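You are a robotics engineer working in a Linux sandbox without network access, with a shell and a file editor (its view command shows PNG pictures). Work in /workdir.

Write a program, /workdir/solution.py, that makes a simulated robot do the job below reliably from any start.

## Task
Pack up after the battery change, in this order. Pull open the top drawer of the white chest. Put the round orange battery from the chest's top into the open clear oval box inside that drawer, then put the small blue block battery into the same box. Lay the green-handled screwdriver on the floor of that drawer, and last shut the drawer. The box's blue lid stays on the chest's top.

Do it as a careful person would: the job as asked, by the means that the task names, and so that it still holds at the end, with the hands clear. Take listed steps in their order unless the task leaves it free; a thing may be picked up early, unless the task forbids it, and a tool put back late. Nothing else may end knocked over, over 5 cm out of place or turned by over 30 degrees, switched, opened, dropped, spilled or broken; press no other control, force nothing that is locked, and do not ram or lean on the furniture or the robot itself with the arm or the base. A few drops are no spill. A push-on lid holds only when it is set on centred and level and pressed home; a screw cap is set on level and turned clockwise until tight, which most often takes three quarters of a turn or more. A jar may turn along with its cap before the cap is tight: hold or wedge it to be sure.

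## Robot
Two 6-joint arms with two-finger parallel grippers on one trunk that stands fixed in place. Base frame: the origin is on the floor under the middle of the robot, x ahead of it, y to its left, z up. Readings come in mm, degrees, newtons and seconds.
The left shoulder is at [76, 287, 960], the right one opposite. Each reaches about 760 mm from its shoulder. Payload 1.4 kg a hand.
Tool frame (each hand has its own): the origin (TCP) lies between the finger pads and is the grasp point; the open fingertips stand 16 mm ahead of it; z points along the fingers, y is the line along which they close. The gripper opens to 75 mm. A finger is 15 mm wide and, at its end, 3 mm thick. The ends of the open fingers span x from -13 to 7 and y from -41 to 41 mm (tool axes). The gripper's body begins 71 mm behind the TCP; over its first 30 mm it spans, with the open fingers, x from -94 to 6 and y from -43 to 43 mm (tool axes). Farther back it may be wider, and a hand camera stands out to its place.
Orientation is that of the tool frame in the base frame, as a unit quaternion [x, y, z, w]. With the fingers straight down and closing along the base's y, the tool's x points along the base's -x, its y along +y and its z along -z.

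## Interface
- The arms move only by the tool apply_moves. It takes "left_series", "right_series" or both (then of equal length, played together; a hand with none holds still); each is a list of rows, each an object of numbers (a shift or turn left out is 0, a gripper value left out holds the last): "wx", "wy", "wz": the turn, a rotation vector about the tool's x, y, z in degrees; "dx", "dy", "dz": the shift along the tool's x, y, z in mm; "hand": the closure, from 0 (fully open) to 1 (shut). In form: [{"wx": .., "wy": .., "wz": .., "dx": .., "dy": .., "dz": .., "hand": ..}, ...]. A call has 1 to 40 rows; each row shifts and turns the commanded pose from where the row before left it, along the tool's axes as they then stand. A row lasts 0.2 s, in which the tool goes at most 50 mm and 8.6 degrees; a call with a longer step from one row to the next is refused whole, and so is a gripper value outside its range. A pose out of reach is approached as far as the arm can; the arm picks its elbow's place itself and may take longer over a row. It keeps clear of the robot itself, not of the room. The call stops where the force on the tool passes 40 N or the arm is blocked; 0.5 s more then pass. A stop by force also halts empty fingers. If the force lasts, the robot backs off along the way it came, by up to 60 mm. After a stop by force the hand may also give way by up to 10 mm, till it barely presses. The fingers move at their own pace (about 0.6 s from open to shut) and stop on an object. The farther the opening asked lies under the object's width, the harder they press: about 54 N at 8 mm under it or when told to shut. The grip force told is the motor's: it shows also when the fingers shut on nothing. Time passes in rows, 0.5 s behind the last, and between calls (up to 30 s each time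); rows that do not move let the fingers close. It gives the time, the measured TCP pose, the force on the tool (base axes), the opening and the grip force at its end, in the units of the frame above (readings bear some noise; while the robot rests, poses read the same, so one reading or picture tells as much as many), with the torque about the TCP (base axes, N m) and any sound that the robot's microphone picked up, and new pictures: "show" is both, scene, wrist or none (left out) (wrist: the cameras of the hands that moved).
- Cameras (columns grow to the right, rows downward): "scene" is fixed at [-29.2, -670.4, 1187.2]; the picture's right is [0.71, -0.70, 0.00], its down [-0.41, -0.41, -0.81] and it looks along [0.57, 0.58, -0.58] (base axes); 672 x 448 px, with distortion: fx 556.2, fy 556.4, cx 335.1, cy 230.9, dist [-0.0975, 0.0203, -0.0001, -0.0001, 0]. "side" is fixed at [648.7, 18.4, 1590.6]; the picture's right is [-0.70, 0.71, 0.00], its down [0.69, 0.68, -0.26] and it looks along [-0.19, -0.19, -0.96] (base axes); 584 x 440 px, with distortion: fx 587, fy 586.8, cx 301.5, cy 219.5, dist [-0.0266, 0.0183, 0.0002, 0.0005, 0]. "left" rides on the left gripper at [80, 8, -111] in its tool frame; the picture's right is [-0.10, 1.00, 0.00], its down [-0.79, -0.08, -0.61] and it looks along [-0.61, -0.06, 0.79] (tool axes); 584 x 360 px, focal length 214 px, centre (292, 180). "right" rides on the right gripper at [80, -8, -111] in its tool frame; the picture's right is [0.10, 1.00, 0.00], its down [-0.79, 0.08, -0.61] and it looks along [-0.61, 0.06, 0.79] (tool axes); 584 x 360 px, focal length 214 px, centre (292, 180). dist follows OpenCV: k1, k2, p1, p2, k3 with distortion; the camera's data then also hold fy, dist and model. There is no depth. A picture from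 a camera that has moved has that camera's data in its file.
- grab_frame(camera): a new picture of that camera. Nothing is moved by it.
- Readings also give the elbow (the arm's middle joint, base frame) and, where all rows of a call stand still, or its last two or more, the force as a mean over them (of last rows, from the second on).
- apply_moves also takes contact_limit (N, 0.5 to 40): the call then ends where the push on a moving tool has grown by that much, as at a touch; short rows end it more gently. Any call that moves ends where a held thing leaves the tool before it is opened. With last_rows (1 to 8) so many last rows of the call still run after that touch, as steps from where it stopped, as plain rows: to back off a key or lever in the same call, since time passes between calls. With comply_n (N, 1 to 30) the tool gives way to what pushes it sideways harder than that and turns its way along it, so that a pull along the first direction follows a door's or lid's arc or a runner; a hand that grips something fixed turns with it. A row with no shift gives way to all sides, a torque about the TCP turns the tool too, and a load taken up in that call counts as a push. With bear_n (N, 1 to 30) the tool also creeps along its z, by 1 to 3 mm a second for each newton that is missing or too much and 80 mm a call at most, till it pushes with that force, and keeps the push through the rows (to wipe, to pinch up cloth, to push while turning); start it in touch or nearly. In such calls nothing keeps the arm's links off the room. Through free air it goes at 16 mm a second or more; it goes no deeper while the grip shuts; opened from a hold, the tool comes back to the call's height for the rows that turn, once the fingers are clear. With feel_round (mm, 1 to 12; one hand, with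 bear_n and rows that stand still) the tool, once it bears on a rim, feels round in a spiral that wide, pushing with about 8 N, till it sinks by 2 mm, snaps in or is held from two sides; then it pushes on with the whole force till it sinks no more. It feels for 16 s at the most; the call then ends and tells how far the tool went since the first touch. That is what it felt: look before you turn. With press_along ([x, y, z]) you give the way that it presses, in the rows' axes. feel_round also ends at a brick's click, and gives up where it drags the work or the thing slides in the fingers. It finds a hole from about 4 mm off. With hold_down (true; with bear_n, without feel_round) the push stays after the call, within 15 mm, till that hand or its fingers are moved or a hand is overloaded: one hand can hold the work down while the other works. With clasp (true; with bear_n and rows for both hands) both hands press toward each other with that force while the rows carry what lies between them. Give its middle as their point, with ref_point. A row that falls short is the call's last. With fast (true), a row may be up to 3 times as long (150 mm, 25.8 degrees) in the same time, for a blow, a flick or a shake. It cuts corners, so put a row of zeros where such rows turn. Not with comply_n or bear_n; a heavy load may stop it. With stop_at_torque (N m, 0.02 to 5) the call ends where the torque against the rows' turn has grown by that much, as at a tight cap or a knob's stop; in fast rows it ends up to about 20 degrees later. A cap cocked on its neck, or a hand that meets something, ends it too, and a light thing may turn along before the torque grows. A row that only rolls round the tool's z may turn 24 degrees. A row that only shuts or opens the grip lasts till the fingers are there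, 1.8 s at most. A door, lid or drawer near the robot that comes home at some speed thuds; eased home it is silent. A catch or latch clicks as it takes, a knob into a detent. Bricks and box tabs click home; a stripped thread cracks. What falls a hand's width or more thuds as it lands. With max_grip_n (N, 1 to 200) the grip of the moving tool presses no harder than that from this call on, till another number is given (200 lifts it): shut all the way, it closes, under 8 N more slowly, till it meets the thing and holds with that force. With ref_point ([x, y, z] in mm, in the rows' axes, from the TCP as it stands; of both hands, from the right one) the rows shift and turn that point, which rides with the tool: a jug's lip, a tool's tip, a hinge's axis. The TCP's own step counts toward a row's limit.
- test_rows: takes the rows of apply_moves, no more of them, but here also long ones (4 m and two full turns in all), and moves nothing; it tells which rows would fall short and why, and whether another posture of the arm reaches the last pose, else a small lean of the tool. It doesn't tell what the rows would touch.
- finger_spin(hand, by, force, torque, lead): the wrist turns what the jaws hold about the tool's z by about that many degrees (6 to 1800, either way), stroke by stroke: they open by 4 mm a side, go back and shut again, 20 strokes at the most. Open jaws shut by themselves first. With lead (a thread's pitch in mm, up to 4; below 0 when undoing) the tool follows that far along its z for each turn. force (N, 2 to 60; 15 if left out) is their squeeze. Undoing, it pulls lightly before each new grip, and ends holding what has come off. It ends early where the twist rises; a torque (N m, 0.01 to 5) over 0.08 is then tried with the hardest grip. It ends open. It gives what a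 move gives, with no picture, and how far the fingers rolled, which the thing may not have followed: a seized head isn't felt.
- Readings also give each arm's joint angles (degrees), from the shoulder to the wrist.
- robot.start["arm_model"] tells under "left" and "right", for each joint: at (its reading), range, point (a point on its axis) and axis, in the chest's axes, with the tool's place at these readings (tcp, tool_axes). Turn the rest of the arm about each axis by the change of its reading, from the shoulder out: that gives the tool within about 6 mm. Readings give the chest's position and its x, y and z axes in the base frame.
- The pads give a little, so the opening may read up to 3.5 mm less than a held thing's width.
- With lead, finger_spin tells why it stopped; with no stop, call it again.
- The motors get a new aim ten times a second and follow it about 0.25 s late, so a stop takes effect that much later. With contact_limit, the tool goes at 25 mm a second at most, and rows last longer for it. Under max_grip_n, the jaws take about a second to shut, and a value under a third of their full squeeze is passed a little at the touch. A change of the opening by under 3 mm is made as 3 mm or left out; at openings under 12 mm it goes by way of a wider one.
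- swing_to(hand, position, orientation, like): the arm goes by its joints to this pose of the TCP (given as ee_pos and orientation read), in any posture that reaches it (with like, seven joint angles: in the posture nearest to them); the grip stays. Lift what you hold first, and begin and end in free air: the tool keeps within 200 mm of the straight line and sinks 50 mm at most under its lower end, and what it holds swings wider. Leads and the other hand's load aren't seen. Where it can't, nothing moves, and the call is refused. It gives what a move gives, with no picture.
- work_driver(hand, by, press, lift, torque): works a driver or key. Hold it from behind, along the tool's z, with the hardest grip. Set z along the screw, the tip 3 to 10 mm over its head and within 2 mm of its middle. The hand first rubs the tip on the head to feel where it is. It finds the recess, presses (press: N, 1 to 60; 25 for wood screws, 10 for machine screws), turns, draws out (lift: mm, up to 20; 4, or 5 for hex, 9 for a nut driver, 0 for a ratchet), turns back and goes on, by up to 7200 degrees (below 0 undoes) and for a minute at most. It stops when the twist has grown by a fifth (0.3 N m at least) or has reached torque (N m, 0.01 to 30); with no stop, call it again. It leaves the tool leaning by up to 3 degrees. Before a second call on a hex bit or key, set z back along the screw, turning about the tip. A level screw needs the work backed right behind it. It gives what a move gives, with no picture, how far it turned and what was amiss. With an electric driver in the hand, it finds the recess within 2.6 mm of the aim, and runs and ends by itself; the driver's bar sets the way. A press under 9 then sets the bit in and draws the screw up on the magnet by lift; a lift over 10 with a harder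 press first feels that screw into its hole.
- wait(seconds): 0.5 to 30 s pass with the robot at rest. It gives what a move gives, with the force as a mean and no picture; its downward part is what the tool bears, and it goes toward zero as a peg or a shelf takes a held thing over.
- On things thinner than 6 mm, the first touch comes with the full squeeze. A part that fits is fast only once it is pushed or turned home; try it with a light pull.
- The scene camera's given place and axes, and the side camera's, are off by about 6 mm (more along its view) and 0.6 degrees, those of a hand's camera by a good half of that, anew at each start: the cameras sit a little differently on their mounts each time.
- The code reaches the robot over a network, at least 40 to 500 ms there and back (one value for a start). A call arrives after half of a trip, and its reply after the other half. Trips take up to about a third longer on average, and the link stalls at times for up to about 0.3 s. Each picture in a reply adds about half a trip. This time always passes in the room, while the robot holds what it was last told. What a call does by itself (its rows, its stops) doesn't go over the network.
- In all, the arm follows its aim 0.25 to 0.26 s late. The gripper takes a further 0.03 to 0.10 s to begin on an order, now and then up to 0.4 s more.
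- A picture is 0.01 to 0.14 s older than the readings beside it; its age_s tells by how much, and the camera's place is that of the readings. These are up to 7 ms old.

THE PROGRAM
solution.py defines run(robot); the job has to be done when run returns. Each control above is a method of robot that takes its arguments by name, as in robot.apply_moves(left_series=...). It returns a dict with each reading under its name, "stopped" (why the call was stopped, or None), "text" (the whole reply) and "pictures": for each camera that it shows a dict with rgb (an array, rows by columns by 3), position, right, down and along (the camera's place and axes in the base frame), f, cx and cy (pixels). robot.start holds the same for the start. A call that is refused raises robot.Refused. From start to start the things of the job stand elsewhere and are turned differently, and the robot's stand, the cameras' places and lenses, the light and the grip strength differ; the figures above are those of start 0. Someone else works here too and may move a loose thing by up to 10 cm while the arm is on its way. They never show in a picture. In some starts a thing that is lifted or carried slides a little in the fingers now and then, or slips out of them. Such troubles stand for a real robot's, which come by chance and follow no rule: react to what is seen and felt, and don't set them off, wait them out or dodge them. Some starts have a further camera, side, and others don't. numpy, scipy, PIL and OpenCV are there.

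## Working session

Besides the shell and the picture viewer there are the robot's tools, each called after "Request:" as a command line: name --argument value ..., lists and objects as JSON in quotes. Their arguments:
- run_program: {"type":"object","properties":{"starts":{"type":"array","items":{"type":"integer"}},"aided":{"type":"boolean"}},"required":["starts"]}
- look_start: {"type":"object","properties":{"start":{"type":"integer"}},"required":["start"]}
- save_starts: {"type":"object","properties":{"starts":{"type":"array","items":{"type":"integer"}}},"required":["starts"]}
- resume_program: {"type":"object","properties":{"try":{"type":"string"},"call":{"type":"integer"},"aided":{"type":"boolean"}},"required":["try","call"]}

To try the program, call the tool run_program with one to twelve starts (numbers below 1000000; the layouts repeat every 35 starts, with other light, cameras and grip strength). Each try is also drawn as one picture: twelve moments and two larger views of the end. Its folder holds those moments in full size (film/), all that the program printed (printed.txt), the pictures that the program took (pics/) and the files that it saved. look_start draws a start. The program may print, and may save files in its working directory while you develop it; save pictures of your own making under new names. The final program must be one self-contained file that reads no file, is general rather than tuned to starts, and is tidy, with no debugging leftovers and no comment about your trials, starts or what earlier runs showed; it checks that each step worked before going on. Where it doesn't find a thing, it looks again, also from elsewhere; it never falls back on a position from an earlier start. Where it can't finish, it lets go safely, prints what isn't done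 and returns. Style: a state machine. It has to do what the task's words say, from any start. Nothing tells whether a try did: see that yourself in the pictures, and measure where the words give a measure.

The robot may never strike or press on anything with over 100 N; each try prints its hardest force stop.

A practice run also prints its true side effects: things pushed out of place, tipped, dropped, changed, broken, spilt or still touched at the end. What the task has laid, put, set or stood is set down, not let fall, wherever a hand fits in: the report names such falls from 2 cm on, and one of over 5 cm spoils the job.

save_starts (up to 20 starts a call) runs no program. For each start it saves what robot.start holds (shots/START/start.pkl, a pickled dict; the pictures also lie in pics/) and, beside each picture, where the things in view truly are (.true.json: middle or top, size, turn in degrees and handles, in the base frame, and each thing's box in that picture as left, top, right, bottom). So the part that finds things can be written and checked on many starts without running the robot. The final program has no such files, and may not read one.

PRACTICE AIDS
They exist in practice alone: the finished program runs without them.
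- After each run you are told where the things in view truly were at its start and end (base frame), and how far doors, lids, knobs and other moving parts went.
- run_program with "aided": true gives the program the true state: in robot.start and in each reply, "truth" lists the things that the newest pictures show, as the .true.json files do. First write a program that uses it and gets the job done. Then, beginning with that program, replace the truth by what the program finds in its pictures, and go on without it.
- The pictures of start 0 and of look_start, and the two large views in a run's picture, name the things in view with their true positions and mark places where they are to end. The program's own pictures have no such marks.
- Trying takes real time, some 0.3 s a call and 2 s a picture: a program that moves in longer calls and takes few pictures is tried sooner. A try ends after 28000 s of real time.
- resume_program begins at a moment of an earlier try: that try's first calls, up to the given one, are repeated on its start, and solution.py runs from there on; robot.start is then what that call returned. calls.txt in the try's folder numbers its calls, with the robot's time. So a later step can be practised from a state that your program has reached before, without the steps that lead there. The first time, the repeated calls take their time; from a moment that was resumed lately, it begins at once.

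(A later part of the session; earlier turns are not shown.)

```bash
cd /workdir && cat src/c_view.py src/d_arm.py
```

```text
# ---------------------------------------------------------------- pictures and edges

STEP, GAP, BAR, DARK = range(4)                  # the kinds of edge that are looked for
NAVY, BLUE, ORANGE, GREEN = range(4)             # the things' colours


def camera_frame(picture):
    axes = np.column_stack([picture[k] for k in ("right", "down", "along")])
    return Frame(picture["position"], Rotation.from_matrix(axes).as_matrix())


def white_of(picture):
    """The colour that a camera gives to the room's pale, neutral surfaces."""
    pixels = np.asarray(picture["rgb"], np.float32)[::3, ::3, :3].reshape(-1, 3)
    return np.median(pixels[pixels.sum(1) >= np.percentile(pixels.sum(1), 60)], 0) + 1


class View:
    """A picture with its camera."""

    def __init__(self, picture, frame, white):
        self.frame = frame
        self.focal = np.array([picture["f"], picture.get("fy", picture["f"])], float)
        self.centre = np.array([picture["cx"], picture["cy"]], float) - 0.5
        self.bend = np.array(picture.get("dist", (0, 0)), float)[:2]
        soft = cv2.GaussianBlur(np.asarray(picture["rgb"], np.float32)[..., :3], (0, 0), 0.6) / white
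        r, g, b = np.moveaxis(np.log(soft / np.percentile(soft[::3, ::3, 1], 80) + 0.08), -1, 0)
        self.log = np.dstack([0.3 * r + 0.5 * g + 0.2 * b, r - g, b - g]).astype(np.float32)
        self.hidden = np.zeros(r.shape, np.uint8)

    def tint(self, kind):
        """How strongly each pixel shows one of the things' colours; about 1 on the thing."""
        red, blue = self.log[..., 1], self.log[..., 2]
        if kind == NAVY:
            return (blue - 3 * np.abs(red) - 0.15) / 0.8
        if kind == BLUE:
            return np.minimum((-red - 0.1 * blue) / 0.2, blue / 0.42)
        if kind == ORANGE:
            return np.minimum(red / 0.44, (red - blue) / 0.8)
        return np.minimum(-red / 0.8, -blue / 0.34)

    def project(self, points):
        local = self.frame.inward(points)
        flat = local[..., :2] / np.maximum(local[..., 2:], 1e-3)
        r2 = np.minimum((flat ** 2).sum(-1, keepdims=True), 2)
        return flat * (1 + self.bend[0] * r2 + self.bend[1] * r2 ** 2) * self.focal + self.centre

    def rays(self, pixels):
        bent = (np.asarray(pixels, float) - self.centre) / self.focal
        flat = bent
        for _ in range(6):
            r2 = (flat ** 2).sum(-1, keepdims=True)
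            flat = bent / (1 + self.bend[0] * r2 + self.bend[1] * r2 ** 2)
        return np.concatenate([flat, np.ones_like(flat[..., :1])], -1) @ self.frame.R.T

    def on_level(self, pixels, z):
        d = self.rays(pixels)
        return self.frame.origin + d * (z - self.frame.origin[2]) / np.minimum(d[..., 2:], -1e-3)

    def depth(self, points):
        return self.frame.inward(points)[..., 2]

    def sample(self, image, pixels):
        flat = np.clip(pixels, -9, 3000).astype(np.float32).reshape(len(pixels), -1, 2)
        out = cv2.remap(image, flat, None, cv2.INTER_LINEAR, borderMode=cv2.BORDER_REPLICATE)
        return out.reshape(pixels.shape[:-1] + image.shape[2:])

    def usable(self, pixels, border=3):
        h, w = self.hidden.shape
        u, v = np.moveaxis(np.rint(np.clip(pixels, -9, 3000)).astype(int), -1, 0)
        inside = (u >= border) & (u < w - border) & (v >= border) & (v < h - border)
        return inside & (self.hidden[np.clip(v, 0, h - 1), np.clip(u, 0, w - 1)] == 0)

    def shows(self, points, world=None):
        """Which points are in the picture and not behind the robot or the furniture."""
        points = np.asarray(points, float)
        seen = self.usable(self.project(points)) & (self.depth(points) > 25)
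        return seen if world is None else seen & in_sight(self.frame.origin, points, world)

    def hide(self, points, grow):
        """Masks the outline of a convex part."""
        front = points[self.depth(points) > 8]
        if len(front) > 2:
            hull = cv2.convexHull(np.clip(self.project(front), -3000, 3000).astype(np.int32))
            cv2.fillConvexPoly(self.hidden, hull, 1)
            cv2.polylines(self.hidden, [hull], True, 1, 2 * grow + 1)

    def hide_spheres(self, centres, radii):
        for pixel, depth, radius in zip(self.project(centres), self.depth(centres), radii):
            if depth > radius and np.abs(pixel).max() < 2000:
                cv2.circle(self.hidden, tuple(pixel.astype(int)), int(self.focal[0] * radius / depth), 1, -1)


def in_sight(eye, points, world):
    """Whether the furniture leaves the line from an eye to each point free."""
    way = np.where(np.abs(points - eye) < 1e-6, 1e-6, points - eye)
    free = np.ones(way.shape[:-1], bool)
    for low, high in world.solids():
        a, b = (np.add(low, 1.5) - eye) / way, (np.subtract(high, 1.5) - eye) / way
        enter, leave = np.minimum(a, b).max(-1), np.maximum(a, b).min(-1)
        free &= ~((enter < leave) & (enter < 1) & (leave > 0))
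    return free


def find_edges(view, pixels, normals, kinds, reach, widths=None):
    """The best few edges of its kind along each normal: their offsets in pixels and their scores (0 to 1)."""
    kinds = np.broadcast_to(kinds, len(pixels))
    offsets = np.arange(-reach - 6, reach + 6.1, 0.5)
    tangents = normals[:, ::-1] * [1, -1]
    spots = pixels[:, None] + offsets[:, None] * normals[:, None]
    strips = spots[:, :, None] + np.array([-3, -1.5, 0, 1.5, 3])[:, None] * tangents[:, None, None]
    values = view.sample(view.log, strips)
    profile = values.mean(2)

    def slope(signal, sigma):
        return 2 * ndimage.gaussian_filter1d(signal, 2 * sigma, axis=1, order=1)

    def dip(signal, sigma):
        return (2 * sigma) ** 2 * ndimage.gaussian_filter1d(signal, 2 * sigma, axis=1, order=2)

    lengthwise = ndimage.gaussian_filter1d(values[:, :, 3:, 0].mean(2) - values[:, :, :2, 0].mean(2), 2, axis=1) / 4.5
    across = slope(profile, 1.0)
    response = np.sqrt(across[..., 0] ** 2 + 0.4 * (across[..., 1:] ** 2).sum(-1)) - 1.2 * np.abs(lengthwise)
    response /= 0.018
    response[kinds == DARK] = across[kinds == DARK, :, 0] / 0.1
    for k in np.flatnonzero((kinds == GAP) | (kinds == BAR)):
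        sigma = float(np.clip(0.45 * widths[k], 0.8, 3.5))
        light = profile[k:k + 1, :, 0]
        response[k] = (dip(light, sigma) - 0.6 * sigma * np.abs(slope(light, sigma)))[0] / 0.02
    response = np.where(view.usable(spots), np.maximum(response, 0), 0)
    peak = response == ndimage.maximum_filter1d(response, 7, axis=1)
    scores = np.where(peak, response ** 2 / (response ** 2 + 1), 0)
    before, after = np.roll(response, 1, 1), np.roll(response, -1, 1)
    exact = offsets + 0.25 * np.clip((after - before) / np.maximum(2 * response - before - after, 1e-6), -1, 1)
    best = np.argsort(-scores[:, 12:-12], axis=1)[:, :max(3, int(reach // 4))] + 12
    return np.take_along_axis(exact, best, 1), np.take_along_axis(scores, best, 1)


def edge_motion(view, points, tangents, motions):
    """Pixels, normals, and how far each edge point moves along its normal for each motion (n, k, 3)."""
    pixels = view.project(points)
    along = unit(view.project(points + 0.5 * tangents) - pixels)
    normals = along[:, ::-1] * [1, -1]
    moved = (view.project(points[:, None] + 0.02 * motions) - pixels[:, None]) / 0.02
    return pixels, normals, (moved * normals[:, None]).sum(-1)


def settle(change, J, found, scores, prior, mean, blurs):
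    """Weighted fit of a change to the edges nearest to it; gives it with its information and support."""
    for blur in blurs:
        miss = found - (J @ change)[:, None]
        pull = scores * np.exp(-0.5 * (miss / blur) ** 2)
        pull /= pull.sum(1, keepdims=True) + 0.15
        weight = pull.sum(1) / (3 * blur ** 2)
        information = (J.T * weight) @ J
        change = np.linalg.solve(information + prior, J.T @ ((pull * found).sum(1) / (3 * blur ** 2)) + prior @ mean)
    support = (scores * np.exp(-0.5 * ((found - (J @ change)[:, None]) / 1.2) ** 2)).max(1)
    return change, information, support


# ---------------------------------------------------------------- placing a camera by the chest's edges

def chest_lines(opening):
    """The chest's straight edges: (from, to, kind, whether the drawer carries it)."""
    w, d = HALF_WIDTH, opening
    lines = [((-w, y, TOP), (w, y, TOP), STEP, 0) for y in (0, DEPTH)]
    lines += [((x, 0, TOP), (x, DEPTH, TOP), STEP, 0) for x in (-w, w)]
    lines += [((w, DEPTH, 40), (w, DEPTH, TOP), STEP, 0), ((-w, 0, 33), (w, 0, 33), STEP, 0)]
    lines += [((x, 0, 33), (x, 0, TOP if d < 5 else FRONT_LOW), STEP, 0) for x in (-w, w)]
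    for lower in (0, 184, 372):
        bow = handle_point(np.linspace(-58, 58, 5)) - lower * UP
        lines += [(a, b, BAR, lower == 0) for a, b in zip(bow, bow[1:])]
    if d < 5:
        lines += [((-w, 0, z), (w, 0, z), GAP, 0) for z in (FRONT_HIGH + 1, FRONT_LOW - 1)]
    else:
        lines += [((-w, y, z), (w, y, z), STEP, 1) for y, z in ((0, FRONT_HIGH), (FRONT_THICK, FRONT_HIGH), (0, FRONT_LOW))]
        lines += [((x, 0, FRONT_LOW), (x, 0, FRONT_HIGH), STEP, 1) for x in (-w, w)]
        lines += [((-w, 0, FRONT_HIGH + 2), (w, 0, FRONT_HIGH + 2), STEP, 0)]
    if d >= 60:
        lines += [((x, INNER_FRONT, WALL_TOP), (x, d, WALL_TOP), STEP, 1)
                  for x in (-OUTER_HALF, -INNER_HALF, INNER_HALF, OUTER_HALF)]
        lines += [((-INNER_HALF, INNER_FRONT, WALL_TOP), (INNER_HALF, INNER_FRONT, WALL_TOP), STEP, 1)]
    return lines


def chest_outline(world, view):
    """Points on the chest's edges that a view shows: (points, tangents, kinds, on the drawer)."""
    parts = []
    lines = chest_lines(world.opening)
    rows = [line(a, b, 1.5)[2:-2] - [0, moves * world.opening, 0] for a, b, _, moves in lines]
    seen = np.split(view.shows(np.vstack(rows), world), np.cumsum([len(r) for r in rows]))
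    for (a, b, kind, moves), points, shown in zip(lines, rows, seen):
        points = points[shown]
        if len(points) > 3:
            run = np.r_[0, np.cumsum(np.minimum(np.linalg.norm(np.diff(view.project(points), axis=0), axis=1), 9))]
            points = points[np.searchsorted(run, np.arange(min(4, run[-1] / 2), run[-1], 9))]
            parts.append(np.hstack([points, np.tile([*unit(np.subtract(b, a)), kind, moves], (len(points), 1))]))
    parts = np.vstack(parts + [np.zeros((0, 8))])
    return parts[:, :3], parts[:, 3:6], parts[:, 6].astype(int), parts[:, 7]


def register(view, world, pivot, covariance):
    """Fits a camera's place (shift, turn about the pivot) and the drawer's opening to the chest's edges.

    Gives the change of these seven, the information on it, and how well each edge point agrees.
    """
    frame, opening, prior = view.frame, world.opening, np.linalg.inv(covariance)
    none = np.zeros(7)

    def measure(change, reach=None):
        view.frame, world.opening = frame.nudged(change, pivot), max(opening + change[6], 0)
        points, tangents, kinds, moves = chest_outline(world, view)
        if len(points) < 12:
            return None
        motions = -np.concatenate([rigid_motions(points, pivot + change[:3]), moves[:, None, None] * [0, 1.0, 0]], 1)
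        pixels, normals, J = edge_motion(view, points, tangents, motions)
        reach = reach or int(np.clip(2.6 * np.percentile(np.sqrt(((J @ covariance) * J).sum(1)), 80), 8, 56))
        widths = np.where(kinds == BAR, 9, 2) * view.focal[0] / view.depth(points)
        return (J, *find_edges(view, pixels, normals, kinds, reach, widths), reach)

    def merit(fit):
        return (fit[2] - 0.25).sum() - 1.5 * fit[0] @ prior @ fit[0]

    def polish(change):
        for blurs in ((3, 2.5, 2, 1.5), (1.5, 1.2, 1, 0.8, 0.8)):
            near = measure(change, 8)
            if near is None:
                return none, np.zeros((7, 7)), np.zeros(1)
            step, information, support = settle(none, *near[:3], prior, -change, blurs)
            change = change + step
        return change, information, support

    starts, first = [none], measure(none)
    if first is not None:
        J, found, scores, reach = first
        blur, rng = max(2.0, reach / 14), np.random.default_rng(0)
        table = (scores[:, None] * np.exp(-0.5 * ((found[:, None] - np.arange(-reach, reach + 1)[:, None]) / blur) ** 2)).max(-1)
        table[:, [0, -1]] = 0
        draws = rng.normal(size=(6000, 7)) @ np.linalg.cholesky(covariance).T * rng.uniform(0.3, 1.4, (6000, 1))
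        votes = table[np.arange(len(J)), np.clip(np.rint(draws @ J.T).astype(int) + reach, 0, 2 * reach)].sum(1)
        rough = [settle(s, J, found, scores, prior, none, (blur, blur, 2, 2, 1.5)) for s in [none, *draws[np.argsort(-votes)[:12]]]]
        starts = []
        for change, _, _ in sorted(rough, key=merit, reverse=True):
            if len(starts) < 3 and all(np.abs(J @ (change - c)).mean() > 1 for c in starts):
                starts.append(change)
    best = max(map(polish, starts), key=merit)
    view.frame, world.opening = frame, opening
    return best


def edge_pieces(view):
    """Short pieces of the picture's edges, laid onto the level of the chest's top: (x, y, direction, weight)."""
    light = cv2.GaussianBlur(view.log[..., 0], (0, 0), 1.0)
    gx, gy = cv2.Sobel(light, cv2.CV_32F, 1, 0) / 8, cv2.Sobel(light, cv2.CV_32F, 0, 1) / 8
    size = np.hypot(gx, gy)
    even = np.minimum(size, 0.02) / (size + 1e-6)
    xx, xy, yy = [cv2.GaussianBlur(a * b * even ** 2, (0, 0), 3) for a, b in ((gx, gx), (gx, gy), (gy, gy))]
    angle = 0.5 * np.arctan2(2 * xy, xx - yy)
    order = np.hypot(xx - yy, 2 * xy) / (xx + yy + 1e-9)
    v, u = np.nonzero((size > 0.004) & (order > 0.55))
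    pixels, normals = np.stack([u, v], -1).astype(float), np.stack([np.cos(angle[v, u]), np.sin(angle[v, u])], -1)
    sides = [ndimage.map_coordinates(size, (pixels + s * normals).T[::-1], order=1) for s in (-1, 1)]
    keep = (size[v, u] >= np.maximum(*sides)) & view.usable(pixels) & (unit(view.rays(pixels))[:, 2] < -0.25)
    pixels, normals, strength = pixels[keep], normals[keep], size[v, u][keep] / 0.008
    points = view.on_level(pixels, TOP)
    along = view.on_level(pixels + normals[:, ::-1] * [1, -1], TOP) - points
    weight = np.linalg.norm(along, axis=1) * strength ** 2 / (1 + strength ** 2)
    return points[:, 0], points[:, 1], np.degrees(np.arctan2(along[:, 1], along[:, 0])), weight


def chest_guesses(views, count=10):
    """Places of the chest in the base frame whose top fits the edges of these views and bears the blue lid."""
    cell, n = 7.0, 380
    half = np.rint(np.array([HALF_WIDTH, DEPTH / 2]) / cell).astype(int)
    pieces = [edge_pieces(v) for v in views]
    lid = np.vstack([v.on_level(np.argwhere((v.tint(NAVY) > 0.6) & (v.hidden == 0))[:, ::-1], TOP) for v in views])

    def chart(x, y, yaw, weights=None):
        c, s = np.cos(np.radians(yaw)), np.sin(np.radians(yaw))
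        span = [[-n * cell / 2, n * cell / 2]] * 2
        return np.histogram2d(c * x + s * y, c * y - s * x, n, span, weights=weights)[0].astype(np.float32)

    guesses = []
    for yaw in np.arange(0, 180, 1.5):
        votes = np.zeros((n, n), np.float32)
        for axis in (0, 1):
            sides = 0
            for x, y, direction, weight in pieces:
                near = np.abs(wrap(direction - yaw - 90 * axis, 180)) < 6
                marks = np.minimum(chart(x[near], y[near], yaw, weight[near]) / cell, 1)
                sides = sides + ndimage.maximum_filter1d(marks, 3, axis=1 - axis)
            sides = np.sqrt(np.maximum(ndimage.uniform_filter1d(sides, 2 * half[axis] + 1, axis=axis), 0))
            votes += np.roll(sides, half[1 - axis], 1 - axis) + np.roll(sides, -half[1 - axis], 1 - axis)
        if len(lid) > 30:
            votes += 2 * ndimage.uniform_filter(chart(lid[:, 0], lid[:, 1], yaw), 2 * half + 1) * np.prod(2 * half + 1) / len(lid)
        for _ in range(3):
            i, j = np.unravel_index(np.argmax(votes), votes.shape)
            guesses.append((votes[i, j], turn(2, yaw) @ [(i + 0.5 - n / 2) * cell, (j + 0.5 - n / 2) * cell, 0], yaw))
            votes[max(i - 3, 0):i + 4, max(j - 3, 0):j + 4] = 0
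    chosen = []
    for _, middle, yaw in sorted(guesses, key=lambda g: -g[0]):
        if len(chosen) < count and all(np.linalg.norm(middle - m) > 25 or abs(wrap(yaw - a, 180)) > 6 for m, a in chosen):
            chosen.append((middle, yaw))
    places = [level(*(middle - DEPTH / 2 * heading(yaw + flip + 90)), yaw + flip) for middle, yaw in chosen for flip in (0, 180)]
    return [p for p in places if p.inward(np.zeros(3))[1] < DEPTH / 4]


# ---------------------------------------------------------------- moving an arm

class Trouble(Exception):
    """A step did not work out; the state machine decides what follows."""


JOINT_LAG = np.array([0.2, 0.6, 0.4, 0.45, 0.45, 0.35])     # degrees that friction holds a joint back
JOINT_COST = np.array([1.0, 1.0, 0.7, 0.5, 0.4, 0.25])
FOLDED = np.array([0.0, -25, 110, 75, 90, 0])
FIRST_DOUBT = np.r_[0.2, 0.2, 0.25, 2.5, 2, 2.7, 12, 12, 7, [0.7] * 3, [2.7] * 3, [0.3] * 3]   # joints, base, camera
POSTURE_DOUBT = np.r_[0.03, 0.05, 0.05, 0.15, 0.1, 0.1, [0.7] * 3, [0] * 9]


class Arm:
    """One arm: its readings, the angles last commanded, and how it truly stands against its readings.

    Angles are true ones, with the joints' offsets and sag in them, unless they are called the motors'.
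    """

    def __init__(self, robot, side, world):
        self.robot, self.side, self.world = robot, side, world
        self.other = None
        self.load = None                         # spheres of the held thing, in the tool frame
        self.rng = np.random.default_rng(0)
        self.read(robot.start)
        self.aim = self.motors.copy()
        self.offsets = np.zeros(6)
        self.base = Frame()
        self.mount = self.reading.inverse().carrying(camera_frame(robot.start["pictures"][side]))
        self.covariance = np.diag(FIRST_DOUBT ** 2)
        self.last_seen = self.motors

    def read(self, reply):
        self.reply = reply
        self.reading = Frame(reply[self.side + "_ee_pos"], Rotation.from_quat(reply[self.side + "_orientation"]).as_matrix())
        self.motors = np.array(reply[self.side + "_joint angles"], float)[JOINTS]
        self.width = float(reply[self.side + "_grip_width"])

    @property
    def q(self):
        return self.motors + self.offsets + sag(self.motors)

    def to_motors(self, q):
        return q - self.offsets - sag(q)

    def slack(self, q):
        """Degrees left to the nearest joint limit or to the stretched elbow."""
        motors = self.to_motors(q)
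        return np.minimum(motors - Q_LOW, Q_HIGH - motors).min(-1)

    def tool(self, q=None):
        return self.base.carrying(Frame(*forward(self.side, self.q if q is None else q)))

    def solve(self, p, R):
        """Joint angles for tool poses, and whether each can be reached."""
        q, ok = inverse(self.side, self.base.inward(p), self.base.R.T @ R)
        return q, ok & (self.slack(q) >= 0)

    def camera_motions(self):
        """The camera's shift and turn about the TCP for each unit of the 18 calibration values, as columns."""
        tool = self.tool()
        joints = np.kron(np.eye(2), self.base.R) @ joint_motions(self.side, self.q)
        base, mount = np.eye(6), np.kron(np.eye(2), tool.R)
        base[:3] = rigid_motions(tool.origin[None], self.base.outward(arm_base(self.side)))[0].T
        mount[:3, 3:] = tool.R @ rigid_motions(np.zeros((1, 3)), self.mount.origin)[0, 3:].T
        return np.hstack([joints, base, mount])

    def calibrate(self, change):
        self.offsets = self.offsets + change[:6]
        self.base = self.base.nudged(change[6:12], self.base.outward(arm_base(self.side)))
        self.mount = self.mount.nudged(change[12:], self.mount.origin)

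    def clearance(self, q, width=None, tips=True, load=True, **context):
        """Free distance from the room and from the robot itself."""
        q = np.asarray(q, float)
        if q.ndim == 2 and len(q) > 400:
            parts = [self.clearance(c, width, tips, load, **context) for c in np.array_split(q, len(q) // 300 + 1)]
            return tuple(np.concatenate(v) for v in zip(*parts))
        width = self.width if width is None else width
        extra = self.load if load is True else None if load is False else load
        centres, radii = arm_spheres(self.side, q, width, extra)
        room = self.world.distance(self.base.outward(centres), **context) - radii
        if not tips:
            room[..., np.flatnonzero(hand_spheres(width)[:, 2] > -5)] = 1e3
        coarse = np.flatnonzero((radii > 5) | (np.arange(len(radii)) % 7 == 0))
        centres, radii = centres[..., coarse, :], radii[coarse]
        own = body_distance(centres) - radii
        own[..., -11:-9] = 1e3
        others, sizes = arm_spheres(self.other.side, self.other.q, self.other.width)
        keep = (sizes > 10) | (np.arange(len(sizes)) % 12 == 0)
        gaps = np.linalg.norm(centres[..., None, :] - others[keep], axis=-1) - sizes[keep] - 20
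        folded = np.linalg.norm(centres[..., :-11, None, :] - centres[..., None, -11:-7, :], axis=-1) - 42
        own = np.minimum(np.minimum(own, gaps.min(-1) - radii).min(-1), (folded.min(-1) - radii[:-11]).min(-1))
        return room.min(-1), own

    def route(self, goal, margin, accept=None):
        """Joint angles that lead to the goal through free air, or None."""
        start = self.q
        ends = np.array([start, goal])
        room, own = self.clearance(ends)

        def free(path):
            away = np.abs((path[:, None] - ends) * JOINT_COST).max(-1)
            r, o = self.clearance(path)
            fine = (r >= np.minimum(margin, (room - 2 + away).min(-1))) & (o >= np.minimum(12, (own - 2 + away).min(-1)))
            return fine.all() and (accept is None or accept(path))

        def join(nodes):
            return np.vstack([joint_line(a, b) for a, b in zip(nodes, nodes[1:])])

        def nearest(tree, q):
            return int(np.argmin(np.linalg.norm((np.array([node for node, _ in tree]) - q) * JOINT_COST, axis=1)))

        def branch(tree, n):
            return [] if n is None else [tree[n][0]] + branch(tree, tree[n][1])

        if free(join(ends)):
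            return join(ends)
        trees = [[(start, None)], [(goal, None)]]
        for k in range(1500):
            grow, meet = trees[k % 2], trees[1 - k % 2]
            sample = start + self.rng.random() * (goal - start) + self.rng.normal(size=6) * (15 + k / 15) / np.sqrt(JOINT_COST)
            sample = np.clip(sample, Q_LOW + 8, Q_HIGH - 8)
            i = nearest(grow, sample)
            way = sample - grow[i][0]
            sample = grow[i][0] + way * min(1, self.rng.uniform(6, 30) / np.linalg.norm(way * JOINT_COST))
            if not free(joint_line(grow[i][0], sample)):
                continue
            grow.append((sample, i))
            j = nearest(meet, sample)
            if free(joint_line(sample, meet[j][0])):
                halves = branch(grow, len(grow) - 1), branch(meet, j)
                path = join(halves[k % 2][::-1] + halves[1 - k % 2])
                for _ in range(25):
                    a, b = np.sort(self.rng.integers(len(path), size=2))
                    cut = joint_line(path[a], path[b])
                    if len(cut) < b - a and free(cut):
                        path = np.vstack([path[:a], cut, path[b + 1:]])
                return path
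        return None

    def command(self, rows, **options):
        """Plays rows. False if they were cut short; the command then starts anew from where the arm is."""
        self.read(self.robot.apply_moves(**{self.side + "_series": rows}, **options))
        if self.reply["stopped"] or "out of reach" in self.reply["text"]:
            self.aim = inverse(self.side, self.reading.origin, self.reading.R)[0]
            return False
        return True

    def send(self, aims, step, **options):
        """Leads the command along the motors' angles, so many mm a row. True if the arm went all the way."""
        dense = np.vstack([joint_line(a, b, 0.25)[1:] for a, b in zip([self.aim, *aims], aims)] + [aims[-1]])
        ps, Rs = forward(self.side, dense)
        p, R = forward(self.side, self.aim)
        rows, ends = [], []
        for k in range(len(dense)):
            ahead = min(k + 1, len(dense) - 1)
            angle = np.degrees(np.arccos(np.clip((np.trace(R.T @ Rs[ahead]) - 1) / 2, -1, 1)))
            if ahead == k or np.linalg.norm(ps[ahead] - p) > step or angle > min(7.5, step / 3):
                values = [*(R.T @ (ps[k] - p)), *spin_of(R.T @ Rs[k])]
                rows.append(dict(zip(("dx", "dy", "dz", "wx", "wy", "wz"), map(float, values))))
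                ends.append(dense[k])
                p, R = ps[k], Rs[k]
        for first in range(0, len(rows), 40):
            self.aim = ends[first:first + 40][-1]
            if not self.command(rows[first:first + 40], **options):
                return False
        return True

    def follow(self, path, step, **options):
        """Moves along joint angles, ending a little beyond them so that friction is made up for."""
        aims = self.to_motors(np.array(path, float))
        moved = aims[-1] - np.vstack([self.motors, aims])[max(len(aims) - 5, 0)]
        aims += np.linspace(0, 1, len(aims) + 1)[1:, None] ** 2 * JOINT_LAG * np.clip(moved / 0.3, -1, 1)
        return self.send(np.clip(aims, Q_LOW - 0.8, Q_HIGH + 0.8), step, **options)

    def travel(self, goal, step=40.0, margin=22.0, accept=None):
        """Goes to joint angles by a way that keeps clear of everything."""
        for _ in range(3):
            path = self.route(goal, margin, accept)
            if path is None:
                raise Trouble(f"the {self.side} arm finds no free way")
            if self.follow(path[1:] if len(path) > 1 else path, step):
                return
            reached = np.argmin(np.abs((path - self.q) * JOINT_COST).max(-1))
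            self.follow([path[max(reached - 3, 0)]], 15)
        raise Trouble(f"the {self.side} arm is held up on its way")

    def slide(self, p, R, step=15.0, **options):
        """Moves the tool in a straight line. True if nothing stopped it."""
        tool = self.tool()
        w = spin_of(tool.R.T @ R)
        t = np.linspace(0, 1, int(max(np.linalg.norm(p - tool.origin) / 4, np.linalg.norm(w))) + 2)[1:, None]
        q, _ = self.solve(tool.origin + t * (p - tool.origin), tool.R @ spin(t * w))
        if self.slack(q[-1]) < -3:
            raise Trouble(f"the {self.side} arm can't reach that far")
        return self.follow(q, step, **options)

    def trim(self, p, R, tolerance=1.2, tries=3):
        """Takes out what friction has left between the tool and its pose; gives the distance that remains."""
        goal = self.to_motors(self.solve(p, R)[0])
        for _ in range(tries):
            if np.linalg.norm(self.tool().origin - p) < tolerance:
                break
            miss, lead = goal - self.motors, self.aim - self.motors
            aim = np.where(miss * lead > 0, self.aim + miss, goal + 0.9 * JOINT_LAG * np.sign(miss))
            aim = np.where(np.abs(miss) * JOINT_COST > 0.04, np.clip(aim, goal - 3 * JOINT_LAG, goal + 3 * JOINT_LAG), self.aim)
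            if not self.send([np.clip(aim, Q_LOW - 0.8, Q_HIGH + 0.8)], 6):
                break
        return float(np.linalg.norm(self.tool().origin - p))

    def relax(self):
        """Brings the command back to where the arm is, so that it no longer pulls or pushes."""
        self.send([self.motors], 15)

    def grip(self, width, **options):
        self.command([{"hand": float(np.clip(1 - width / FULL_OPEN, 0, 1))}], **options)

    def park(self):
        """Folds the arm and turns it out of the way."""
        q = np.tile(FOLDED, (25, 1))
        q[:, 0] = np.linspace(-90, 30, 25)
        room, own = self.clearance(q)
        best = q[np.argmax(np.minimum(room, 90) + np.minimum(own, 30) - 0.3 * np.abs(q[:, 0] + 40))]
        if np.abs(best - self.q).max() > 12:
            self.travel(best)


def joint_line(a, b, step=2.0):
    return np.linspace(a, b, int(np.ceil(np.max(np.abs(b - a) * JOINT_COST) / step)) + 1)
```

```bash
cd /workdir && cat src/e_eyes.py src/f_things.py
```

```text
# ---------------------------------------------------------------- taking pictures

FINGER_OUTSIDE = np.array([(6, 3.2, 14), (6, 3.9, 8), (6, 5, 2), (6, 6.1, -4), (6, 7.2, -10), (6, 9.2, -16), (6, 11.8, -22),
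                           (6, 14.3, -28), (6, 16.8, -34), (6, 19.4, -40), (6, 21.9, -46)])
FINGER_INSIDE = np.array([(-4.9, 0, 13), (-9.8, 0, 8), (-15.1, 0, 2), (-19.4, 0, -4), (-23.1, 0, -10), (-26.7, 0, -16),
                          (-30.4, 0, -22), (-33.8, 0, -28)])


def finger_points(points, width, sign):
    return (points + [0, width / 2, 0]) * [1, sign, 1]


def hand_parts(width):
    """The hand as convex parts in the tool frame, as its own camera sees it."""
    tip = np.vstack([FINGER_OUTSIDE[:5], FINGER_INSIDE[:5], [(6, 0, 16), (6, 3, 16), (6, 0, -10)]])
    root = np.vstack([FINGER_OUTSIDE[4:], FINGER_INSIDE[4:], [(6, 0, -10), (6, 0, -60), (6, 27, -60), (-62, 0, -68), (-62, 27, -68)]])
    parts = [finger_points(part, width, sign) for part in (tip, root) for sign in (-1, 1)]
    return parts + [np.stack(combos(*sides), -1) for sides in (((7, -62), (-44, 44), (-61, -100)), ((-12, -75), (-32, 32), (-90, -150)))]


class Eyes:
    """The cameras. Every picture is placed by the chest's edges, which also keeps the arms calibrated."""

    def __init__(self, robot, world, arms):
        self.robot, self.world, self.arms = robot, world, arms
        pictures = robot.start["pictures"]
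        self.white = {name: white_of(picture) for name, picture in pictures.items()}
        self.fixed = {name: camera_frame(picture) for name, picture in pictures.items() if name not in arms}
        self.covariance = {name: np.diag(np.r_[[10] * 3, [0.9] * 3] ** 2) for name in self.fixed}
        for side, arm in arms.items():
            self.find_mount(arm, pictures[side])

    def find_mount(self, arm, picture):
        """Finds how a hand's camera sits from the outline of the fingers in its picture."""
        view, given = View(picture, arm.mount, self.white[arm.side]), arm.mount
        edges = [finger_points(edge, arm.width, sign)[::sign * way] for sign in (-1, 1)
                 for edge, way in ((FINGER_OUTSIDE, 1), (FINGER_INSIDE, -1))]
        points, tangents = np.vstack(edges), np.vstack([unit(np.gradient(e, axis=0)) for e in edges])
        prior, change = np.linalg.inv(arm.covariance[12:, 12:]), np.zeros(6)
        for reach, blurs in ((16, (8, 5, 3, 2)), (8, (3, 2, 1.5, 1))):
            view.frame = given.nudged(change, given.origin)
            pixels, normals, J = edge_motion(view, points, tangents, -rigid_motions(points, view.frame.origin))
            step, information, support = settle(np.zeros(6), J, *find_edges(view, pixels, normals, DARK, reach), prior, -change, blurs)
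            change = change + step
        if support.mean() > 0.45:
            arm.mount = given.nudged(change, given.origin)
            arm.covariance[12:, 12:] = np.linalg.inv(information + prior)

    def view(self, name, picture=None):
        """A picture, new unless one is given, at the place where its camera is believed to be; the robot is masked."""
        if picture is None:
            picture = self.robot.grab_frame(camera=name)["pictures"][name]
        own = self.arms.get(name)
        view = View(picture, own.tool().carrying(own.mount) if own else self.fixed[name], self.white[name])
        base, (low, high) = self.world.robot or Frame(), PLATE
        for y in np.arange(low[1], high[1], 52):
            view.hide(base.outward(np.stack(combos((low[0], high[0]), (y, y + 52), (low[2], high[2])), -1)), 3)
        for z in range(0, 800, 100):
            view.hide(base.outward(oval_points(2 * COLUMN_RADIUS, 2 * COLUMN_RADIUS, (z, z + 100), 7)), 3)
        for arm in self.arms.values():
            if arm is own:
                for part in hand_parts(arm.width):
                    view.hide(arm.tool().outward(part), 3)
            else:
                centres, radii = arm_spheres(arm.side, arm.q, arm.width, arm.load)
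                view.hide_spheres(arm.base.outward(centres), radii + 9)
        return view

    def find_chest(self, views):
        """Finds the chest in views given in the base frame, and goes over to its frame. True if it is there."""
        given, world, best = [view.frame for view in views.values()], World(), None
        spread = np.diag(np.r_[[12] * 3, [1.2] * 3, 0.5] ** 2)
        for guess in chest_guesses(list(views.values())):
            merit, count, bases = 0.0, 0, []
            for view, frame in zip(views.values(), given):
                view.frame = guess.inverse().carrying(frame)
                change, _, support = register(view, world, np.array([0, DEPTH / 2, TOP]), spread)
                merit, count = merit + (support - 0.35).sum(), count + len(support)
                bases += [guess.inverse().nudged(change, np.array([0, DEPTH / 2, TOP])).inverse()] * int(support.sum())
                view.frame = frame
            if bases and (best is None or merit > best[0]):
                best = merit, count, bases
        if best is None or best[0] < max(12, 0.12 * best[1]):
            return False
        x, y, _ = np.mean([place.origin for place in best[2]], 0)
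        along = np.mean([place.R[:, 0] for place in best[2]], 0)
        self.world.robot = level(x, y, 0, np.degrees(np.arctan2(along[1], along[0]))).inverse()
        self.fixed = {name: self.world.robot.carrying(frame) for name, frame in self.fixed.items()}
        for arm in self.arms.values():
            arm.base = self.world.robot
        return True

    def look(self, name, picture=None):
        """A picture placed by the chest's edges; its `sure` tells whether they bore the place out."""
        view, world, arm = self.view(name, picture), self.world, self.arms.get(name)
        if arm:
            moved = min(np.abs((arm.motors - arm.last_seen) * JOINT_COST).max() / 20, 2)
            arm.covariance, arm.last_seen = arm.covariance + np.diag(moved * POSTURE_DOUBT ** 2), arm.motors
            H, pivot, wide = arm.camera_motions(), arm.tool().origin, np.diag(FIRST_DOUBT ** 2)
        else:
            H, pivot, wide = np.eye(6), view.frame.origin, np.diag(np.r_[[10] * 3, [0.9] * 3] ** 2)
        known = arm.covariance if arm else self.covariance[name]
        wide[12:, 12:] = known[12:, 12:]
        best = None
        for covariance, extra in ((known, 0.0), (known + wide, 0.12)):
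            spread = np.diag(np.r_[[0.8] * 3, [0.08] * 3, world.doubt] ** 2)
            spread[:6, :6] += H @ covariance @ H.T
            change, information, support = register(view, world, pivot, 2 * spread)
            if best is None or support.mean() - extra > best[0]:
                best = support.mean() - extra, covariance, spread, change, information, support
            if support.mean() > 0.55:
                break
        _, covariance, spread, change, information, support = best
        view.sure = support.mean() > 0.42 and support.sum() > 15
        if view.sure:
            prior = np.linalg.inv(spread)
            after = np.linalg.inv(information / 2 + prior)
            change = after @ (information + prior / 2) @ change / 2
            gain = covariance @ H.T @ prior[:6, :6]
            covariance = covariance - gain @ (spread - after)[:6, :6] @ gain.T
            view.frame = view.frame.nudged(change, pivot)
            world.opening, world.doubt = max(world.opening + change[6], 0), max(np.sqrt(after[6, 6]), 0.5)
            if arm:
                arm.covariance = covariance
                arm.calibrate(gain @ change[:6])
            else:
                self.covariance[name], self.fixed[name] = covariance, self.fixed[name].nudged(gain @ change[:6], pivot)
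        return view


# ---------------------------------------------------------------- finding the things

def ring(x, radius, n=14):
    a = np.linspace(0, 2 * np.pi, n, endpoint=False)
    return np.stack([np.full(n, float(x)), radius * np.cos(a), radius * np.sin(a)], -1)


def rod(*stations):
    """Convex parts of a round body along x, from (x, radius) stations."""
    return [np.vstack([ring(*a), ring(*b)]) for a, b in zip(stations, stations[1:])]


def beads(low, high, radius, ys=(0,)):
    return [(x, y, 0, radius) for x in line([low], [high], max(radius, 6))[:, 0] for y in ys]


class Thing:
    """A loose thing. Its frame lies in the middle of its coloured part, with x along its length."""

    def __init__(self, name, colour, parts, spheres, rests=((0, 0),), bare_ends=()):
        self.name, self.colour, self.parts, self.bare_ends = name, colour, parts, bare_ends
        self.points = np.vstack(parts)
        self.size = np.ptp(self.points, axis=0)
        self.spheres = np.array(spheres, np.float32)
        self.rests = [turn(1, pitch) @ turn(0, roll) for roll, pitch in rests]
        self.place = None
        self.doubt = np.inf                      # how far the place may be off

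    def distance(self, points):
        local = self.place.inward(points)
        gap = box_distance(local, (self.spheres[:, :3] - self.spheres[:, 3:]).min(0), (self.spheres[:, :3] + self.spheres[:, 3:]).max(0))
        near = gap < 12
        gap[near] = (np.linalg.norm(local[near][:, None] - self.spheres[:, :3], axis=-1) - self.spheres[:, 3]).min(-1)
        return gap

    def paint(self, view, place, corner, shape):
        """How much of each pixel of a window would show the thing's colour."""
        def fill(points, value):
            pixels = np.clip((view.project(place.outward(points)) - corner + 0.5) * 3 - 0.5, -2000, 2000)
            cv2.fillConvexPoly(canvas, cv2.convexHull(np.rint(pixels * 16).astype(np.int32)), value, cv2.LINE_8, 4)

        canvas = np.zeros((3 * shape[0], 3 * shape[1]), np.uint8)
        for part in self.parts:
            fill(part, 255)
        eye = place.inward(view.frame.origin)[0]
        for end in self.bare_ends:
            if eye / end[0, 0] > 1:
                fill(end, 0)
        return cv2.resize(canvas, shape[::-1], interpolation=cv2.INTER_AREA) / np.float32(255)

    def fit(self, view, place_of, starts, steps, stiffness=0.0, world=None):
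        """Fits the coloured outline: (values, agreement from 0 to 1, share of the outline that is in view)."""
        first = place_of(starts[0])
        reach = np.linalg.norm(self.size) / 2 + 12
        around = view.project(first.origin + reach * np.vstack([np.eye(3), -np.eye(3)]) @ view.frame.R.T)
        low, high = np.floor(around.min(0)).clip(-60).astype(int), np.ceil(around.max(0)).clip(max=760).astype(int)
        if (high - low).min() < 4:
            return starts[0], 0.0, 0.0
        pixels = np.stack(np.meshgrid(np.arange(low[0], high[0]), np.arange(low[1], high[1])), -1).astype(float)
        free = view.usable(pixels, 0)
        if world is not None:
            free &= in_sight(view.frame.origin, view.on_level(pixels, first.origin[2]), world)
        tint = view.sample(view.tint(self.colour), pixels)
        full = np.percentile(tint[tint > 0.4], 70) if (tint > 0.4).any() else 1.0
        seen = np.clip((cv2.morphologyEx(tint, cv2.MORPH_CLOSE, np.ones((3, 3))) / full - 0.3) / 0.4, 0, 1) * free

        def misfit(values):
            drawn = self.paint(view, place_of(values), low, seen.shape) * free
            held = stiffness * (((values - starts[0]) / steps) ** 2).sum()
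            return ((drawn - seen) ** 2).sum() / ((drawn ** 2).sum() + (seen ** 2).sum() + 1) + held

        values = min(starts, key=misfit)
        for scale in (1, 0.4):
            simplex = np.vstack([values, values + scale * np.diag(steps)])
            result = minimize(misfit, values, method="Nelder-Mead", options=dict(initial_simplex=simplex, xatol=0.25, fatol=1e-3, maxfev=70))
            values = result.x
        drawn = self.paint(view, place_of(values), low, seen.shape)
        return values, 1 - result.fun, (drawn * free).sum() / (drawn.sum() + 1e-6)

    def sight(self, view, world):
        """Looks for the thing on the chest's top and in the drawer: (place, doubt) or None."""
        mask = cv2.morphologyEx(((view.tint(self.colour) > 0.45) & (view.hidden == 0)).astype(np.uint8), cv2.MORPH_CLOSE, np.ones((3, 3)))
        count, labels, stats, middles = cv2.connectedComponentsWithStats(mask)
        best = None
        for k in sorted(range(1, count), key=lambda n: -stats[n, 4])[:6]:
            ground = ground_under(view, middles[k], self.size[2] / 2, world)
            if ground is None or stats[k, 4] < 12:
                continue
            for n, rest in enumerate(self.rests):
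                z = ground - (self.points @ rest.T)[:, 2].min()
                middle = view.on_level(middles[k], z)
                grain = view.depth(middle) / view.focal[0]
                if not 0.12 < stats[k, 4] * grain ** 2 / (self.size[0] * self.size[1]) < 5:
                    continue

                def place_of(values):
                    return Frame((values[0], values[1], z), turn(2, values[2]) @ rest)

                starts = [np.array([*middle[:2], yaw]) for yaw in range(0, 180, 12)]
                values, agreement, shown = self.fit(view, place_of, starts, np.array([4.0, 4, 8]), world=world)
                merit = agreement - 0.06 * (n > 0)
                if agreement > 0.72 and shown > 0.4 and (best is None or merit > best[0]):
                    slant = max(-unit(middle - view.frame.origin)[2], 0.15)
                    best = merit, place_of(values), (0.5 + grain) / slant * (1 + 8 * (1 - shown) + 10 * max(0.9 - agreement, 0))
                if agreement > 0.95:
                    break
        return best and best[1:]

    def update(self, view, world):
        """Takes what a view shows of the thing. True if it was seen."""
        sighting = self.sight(view, world) if view.sure else None
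        if sighting is None:
            return False
        place, doubt = sighting
        if self.place is None or doubt < 1.5 * self.doubt or np.linalg.norm(place.origin - self.place.origin) > 2 * doubt + 3:
            self.place, self.doubt = self.aligned(place, view, world), doubt
        return True

    def aligned(self, place, view, world):
        return place


class Screwdriver(Thing):
    """Its x points from the handle to the tip."""

    def __init__(self):
        super().__init__("screwdriver", GREEN, rod((-39, 6), (-35, 9), (39, 8.5)), beads(-31, 33, 9) + beads(44, 128, 3))
        self.vote = 0.0

    def aligned(self, place, view, world):
        """Turns the frame round if the thin shaft shows at the handle's other end."""
        def shaft(sign):
            points = place.outward(line([sign * 47, 0, 0], [sign * 120, 0, 0], 4))
            points = points[view.shows(points, world)]
            if len(points) < 5:
                return 0.06
            pixels, normals, _ = edge_motion(view, points, place.R[:, 0], np.zeros((len(points), 1, 3)))
            gap = 1.5 + 3 * view.focal[0] / view.depth(points).mean()
            offsets = np.arange(-1.2, 1.3, 0.2)[:, None, None] * gap + np.array([-gap, 0, gap])[:, None]
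            a, b, c = np.moveaxis(view.sample(view.log, pixels[:, None, None] + offsets * normals[:, None, None])[..., 0], -1, 0)
            ridge = np.maximum(np.minimum(a, c) - b, b - np.maximum(a, c)).clip(0, 0.3)
            return ndimage.maximum_filter1d(ridge, 3, axis=1).mean(0).max()

        vote = shaft(1) - shaft(-1)
        if self.place is not None and abs(self.place.R[:, 0] @ place.R[:, 0]) > 0.9:
            vote += 0.7 * self.vote * np.sign(self.place.R[:, 0] @ place.R[:, 0])
        self.vote = abs(vote)
        return place if vote > 0 else place.carrying(level(0, 0, 0, 180))


def known_things():
    block = np.stack(combos((-22.3, 22.3), (-13, 13), (-8.7, 8.7)), -1)
    lid = np.vstack([oval_points(189, 102.6, (-5.5, 0), 10), oval_points(182.5, 96, (5.5,), 10)])
    return {"cell": Thing("orange battery", ORANGE, rod((-20.5, 7.1), (20.5, 7.1)), beads(-20, 20, 7.1),
                          bare_ends=(ring(-20.5, 7.1), ring(20.5, 7.1))),
            "block": Thing("blue battery", BLUE, [block], beads(-17, 17, 8.8, (-5.5, 5.5)), ((0, 0), (90, 0), (0, 90))),
            "driver": Screwdriver(),
            "lid": Thing("blue lid", NAVY, [lid], [(*p, 7) for w in (90, 62, 34, 6) for p in oval_points(86 + w, w, (0,), w // 7 + 2)]
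                         + beads(-43, 43, 7, (-44, -30, -15, 0, 15, 30, 44)))}


def ground_under(view, pixel, height, world):
    """The level of what a thing seen at this pixel lies on: the chest's top, the drawer's floor, or None."""
    if view.rays(pixel)[2] > -0.1:
        return None
    x, y, _ = view.on_level(pixel, TOP + height)
    if view.frame.origin[2] > TOP + 25 and abs(x) < HALF_WIDTH + 15 and -15 < y < DEPTH + 15:
        return TOP
    spot = view.on_level(pixel, FLOOR + height)
    inside = abs(spot[0]) < INNER_HALF + 3 and INNER_FRONT - 3 < spot[1] + world.opening < INNER_BACK + 3
    return FLOOR if inside and in_sight(view.frame.origin, spot, world) else None


BOX_RINGS = ((BOX_TOP, 183.5, 95.6, 1.0), (FLOOR + 1, 176.5, 86.6, 0.5))     # level, length, width, weight


def find_box(views, world):
    """Finds the clear box in the drawer by the faint edges of its rim and foot: (place, clearness) or None."""
    step, bins = 2.0, 24
    xs = np.arange(-INNER_HALF, INNER_HALF + 1, step)
    ys = np.arange(INNER_FRONT, INNER_BACK + 1, step) - world.opening
    maps = np.zeros((2, bins, len(xs), len(ys)), np.float32)
    for view in views:
        soft = cv2.GaussianBlur(view.log, (0, 0), 0.7)
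        slopes = [cv2.Sobel(soft, cv2.CV_32F, *axis)[..., ::2] / 8 for axis in ((1, 0), (0, 1))]
        for k, (z, _, _, weight) in enumerate(BOX_RINGS):
            points = np.stack(np.meshgrid(xs, ys, [z], indexing="ij"), -1)[:, :, 0]
            pixels, shown = view.project(points), view.shows(points, world)
            if shown.sum() < 200:
                continue
            gx, gy = [view.sample(s, pixels) for s in slopes]
            noise = np.median(np.hypot(gx, gy)[shown], 0) * 1.5 + [0.002, 0.0015]
            ex, ey = [view.project(points + e) - pixels for e in np.eye(3)[:2]]
            for n, (c, s, _) in enumerate(heading(np.arange(bins) * 180 / bins)):
                t = unit(c * ex + s * ey).astype(np.float32)
                across, along = np.abs(gx * t[..., 1:] - gy * t[..., :1]), np.abs(gx * t[..., :1] + gy * t[..., 1:])
                edge = ((np.maximum(across - 1.5 * along, 0) / noise) ** 2).sum(-1)
                edge = edge / (1 + edge) * shown
                usual = cv2.GaussianBlur(edge, (0, 0), 6) / (cv2.GaussianBlur(shown.astype(np.float32), (0, 0), 6) + 1e-3)
                maps[k, n] += weight * (edge - usual) * shown

    def outline(yaw):
        rings = [turn(2, yaw) @ np.vstack([oval_points(length, width, (0,), 19)] + [line([-35, y, 0], [35, y, 0], 12) for y in (-width / 2, width / 2)]).T
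                 for _, length, width, _ in BOX_RINGS]
        directions = yaw + np.r_[np.tile(np.linspace(0, 180, 19), 2), np.zeros(14)]
        return np.array(rings)[:, :2] / step, np.rint(directions * bins / 180).astype(int) % bins

    def merit(values):
        rings, directions = outline(values[2])
        middle = (values[:2] - [xs[0], ys[0]]) / step
        return sum(ndimage.map_coordinates(m, np.vstack([directions, r + middle[:, None]]), order=1).sum() for m, r in zip(maps, rings))

    guesses = []
    for yaw in np.arange(0, 180, 3.0):
        rings, directions = outline(yaw)
        rings = np.rint(rings).astype(int)
        a, b = np.abs(rings).max((0, 2))
        votes = sum(m[n, a + i:len(xs) - a + i, b + j:len(ys) - b + j] for m, r in zip(maps, rings) for n, i, j in zip(directions, *r))
        for _ in range(2):
            i, j = np.unravel_index(np.argmax(votes), votes.shape)
            guesses.append((votes[i, j], np.array([xs[a + i], ys[b + j], yaw])))
            votes[max(i - 10, 0):i + 11, max(j - 10, 0):j + 11] = -1e3
    start = max(guesses, key=lambda g: g[0])[1]
    result = minimize(lambda v: -merit(v), start, method="Nelder-Mead",
                      options=dict(initial_simplex=np.vstack([start, start + 1.5 * np.eye(3)]), xatol=0.1, fatol=0.01))
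    rival = max(score for score, g in guesses if np.linalg.norm(g[:2] - start[:2]) > 25 or abs(wrap(g[2] - start[2], 180)) > 25)
    return level(*result.x[:2], FLOOR, result.x[2]), -result.fun, rival
```

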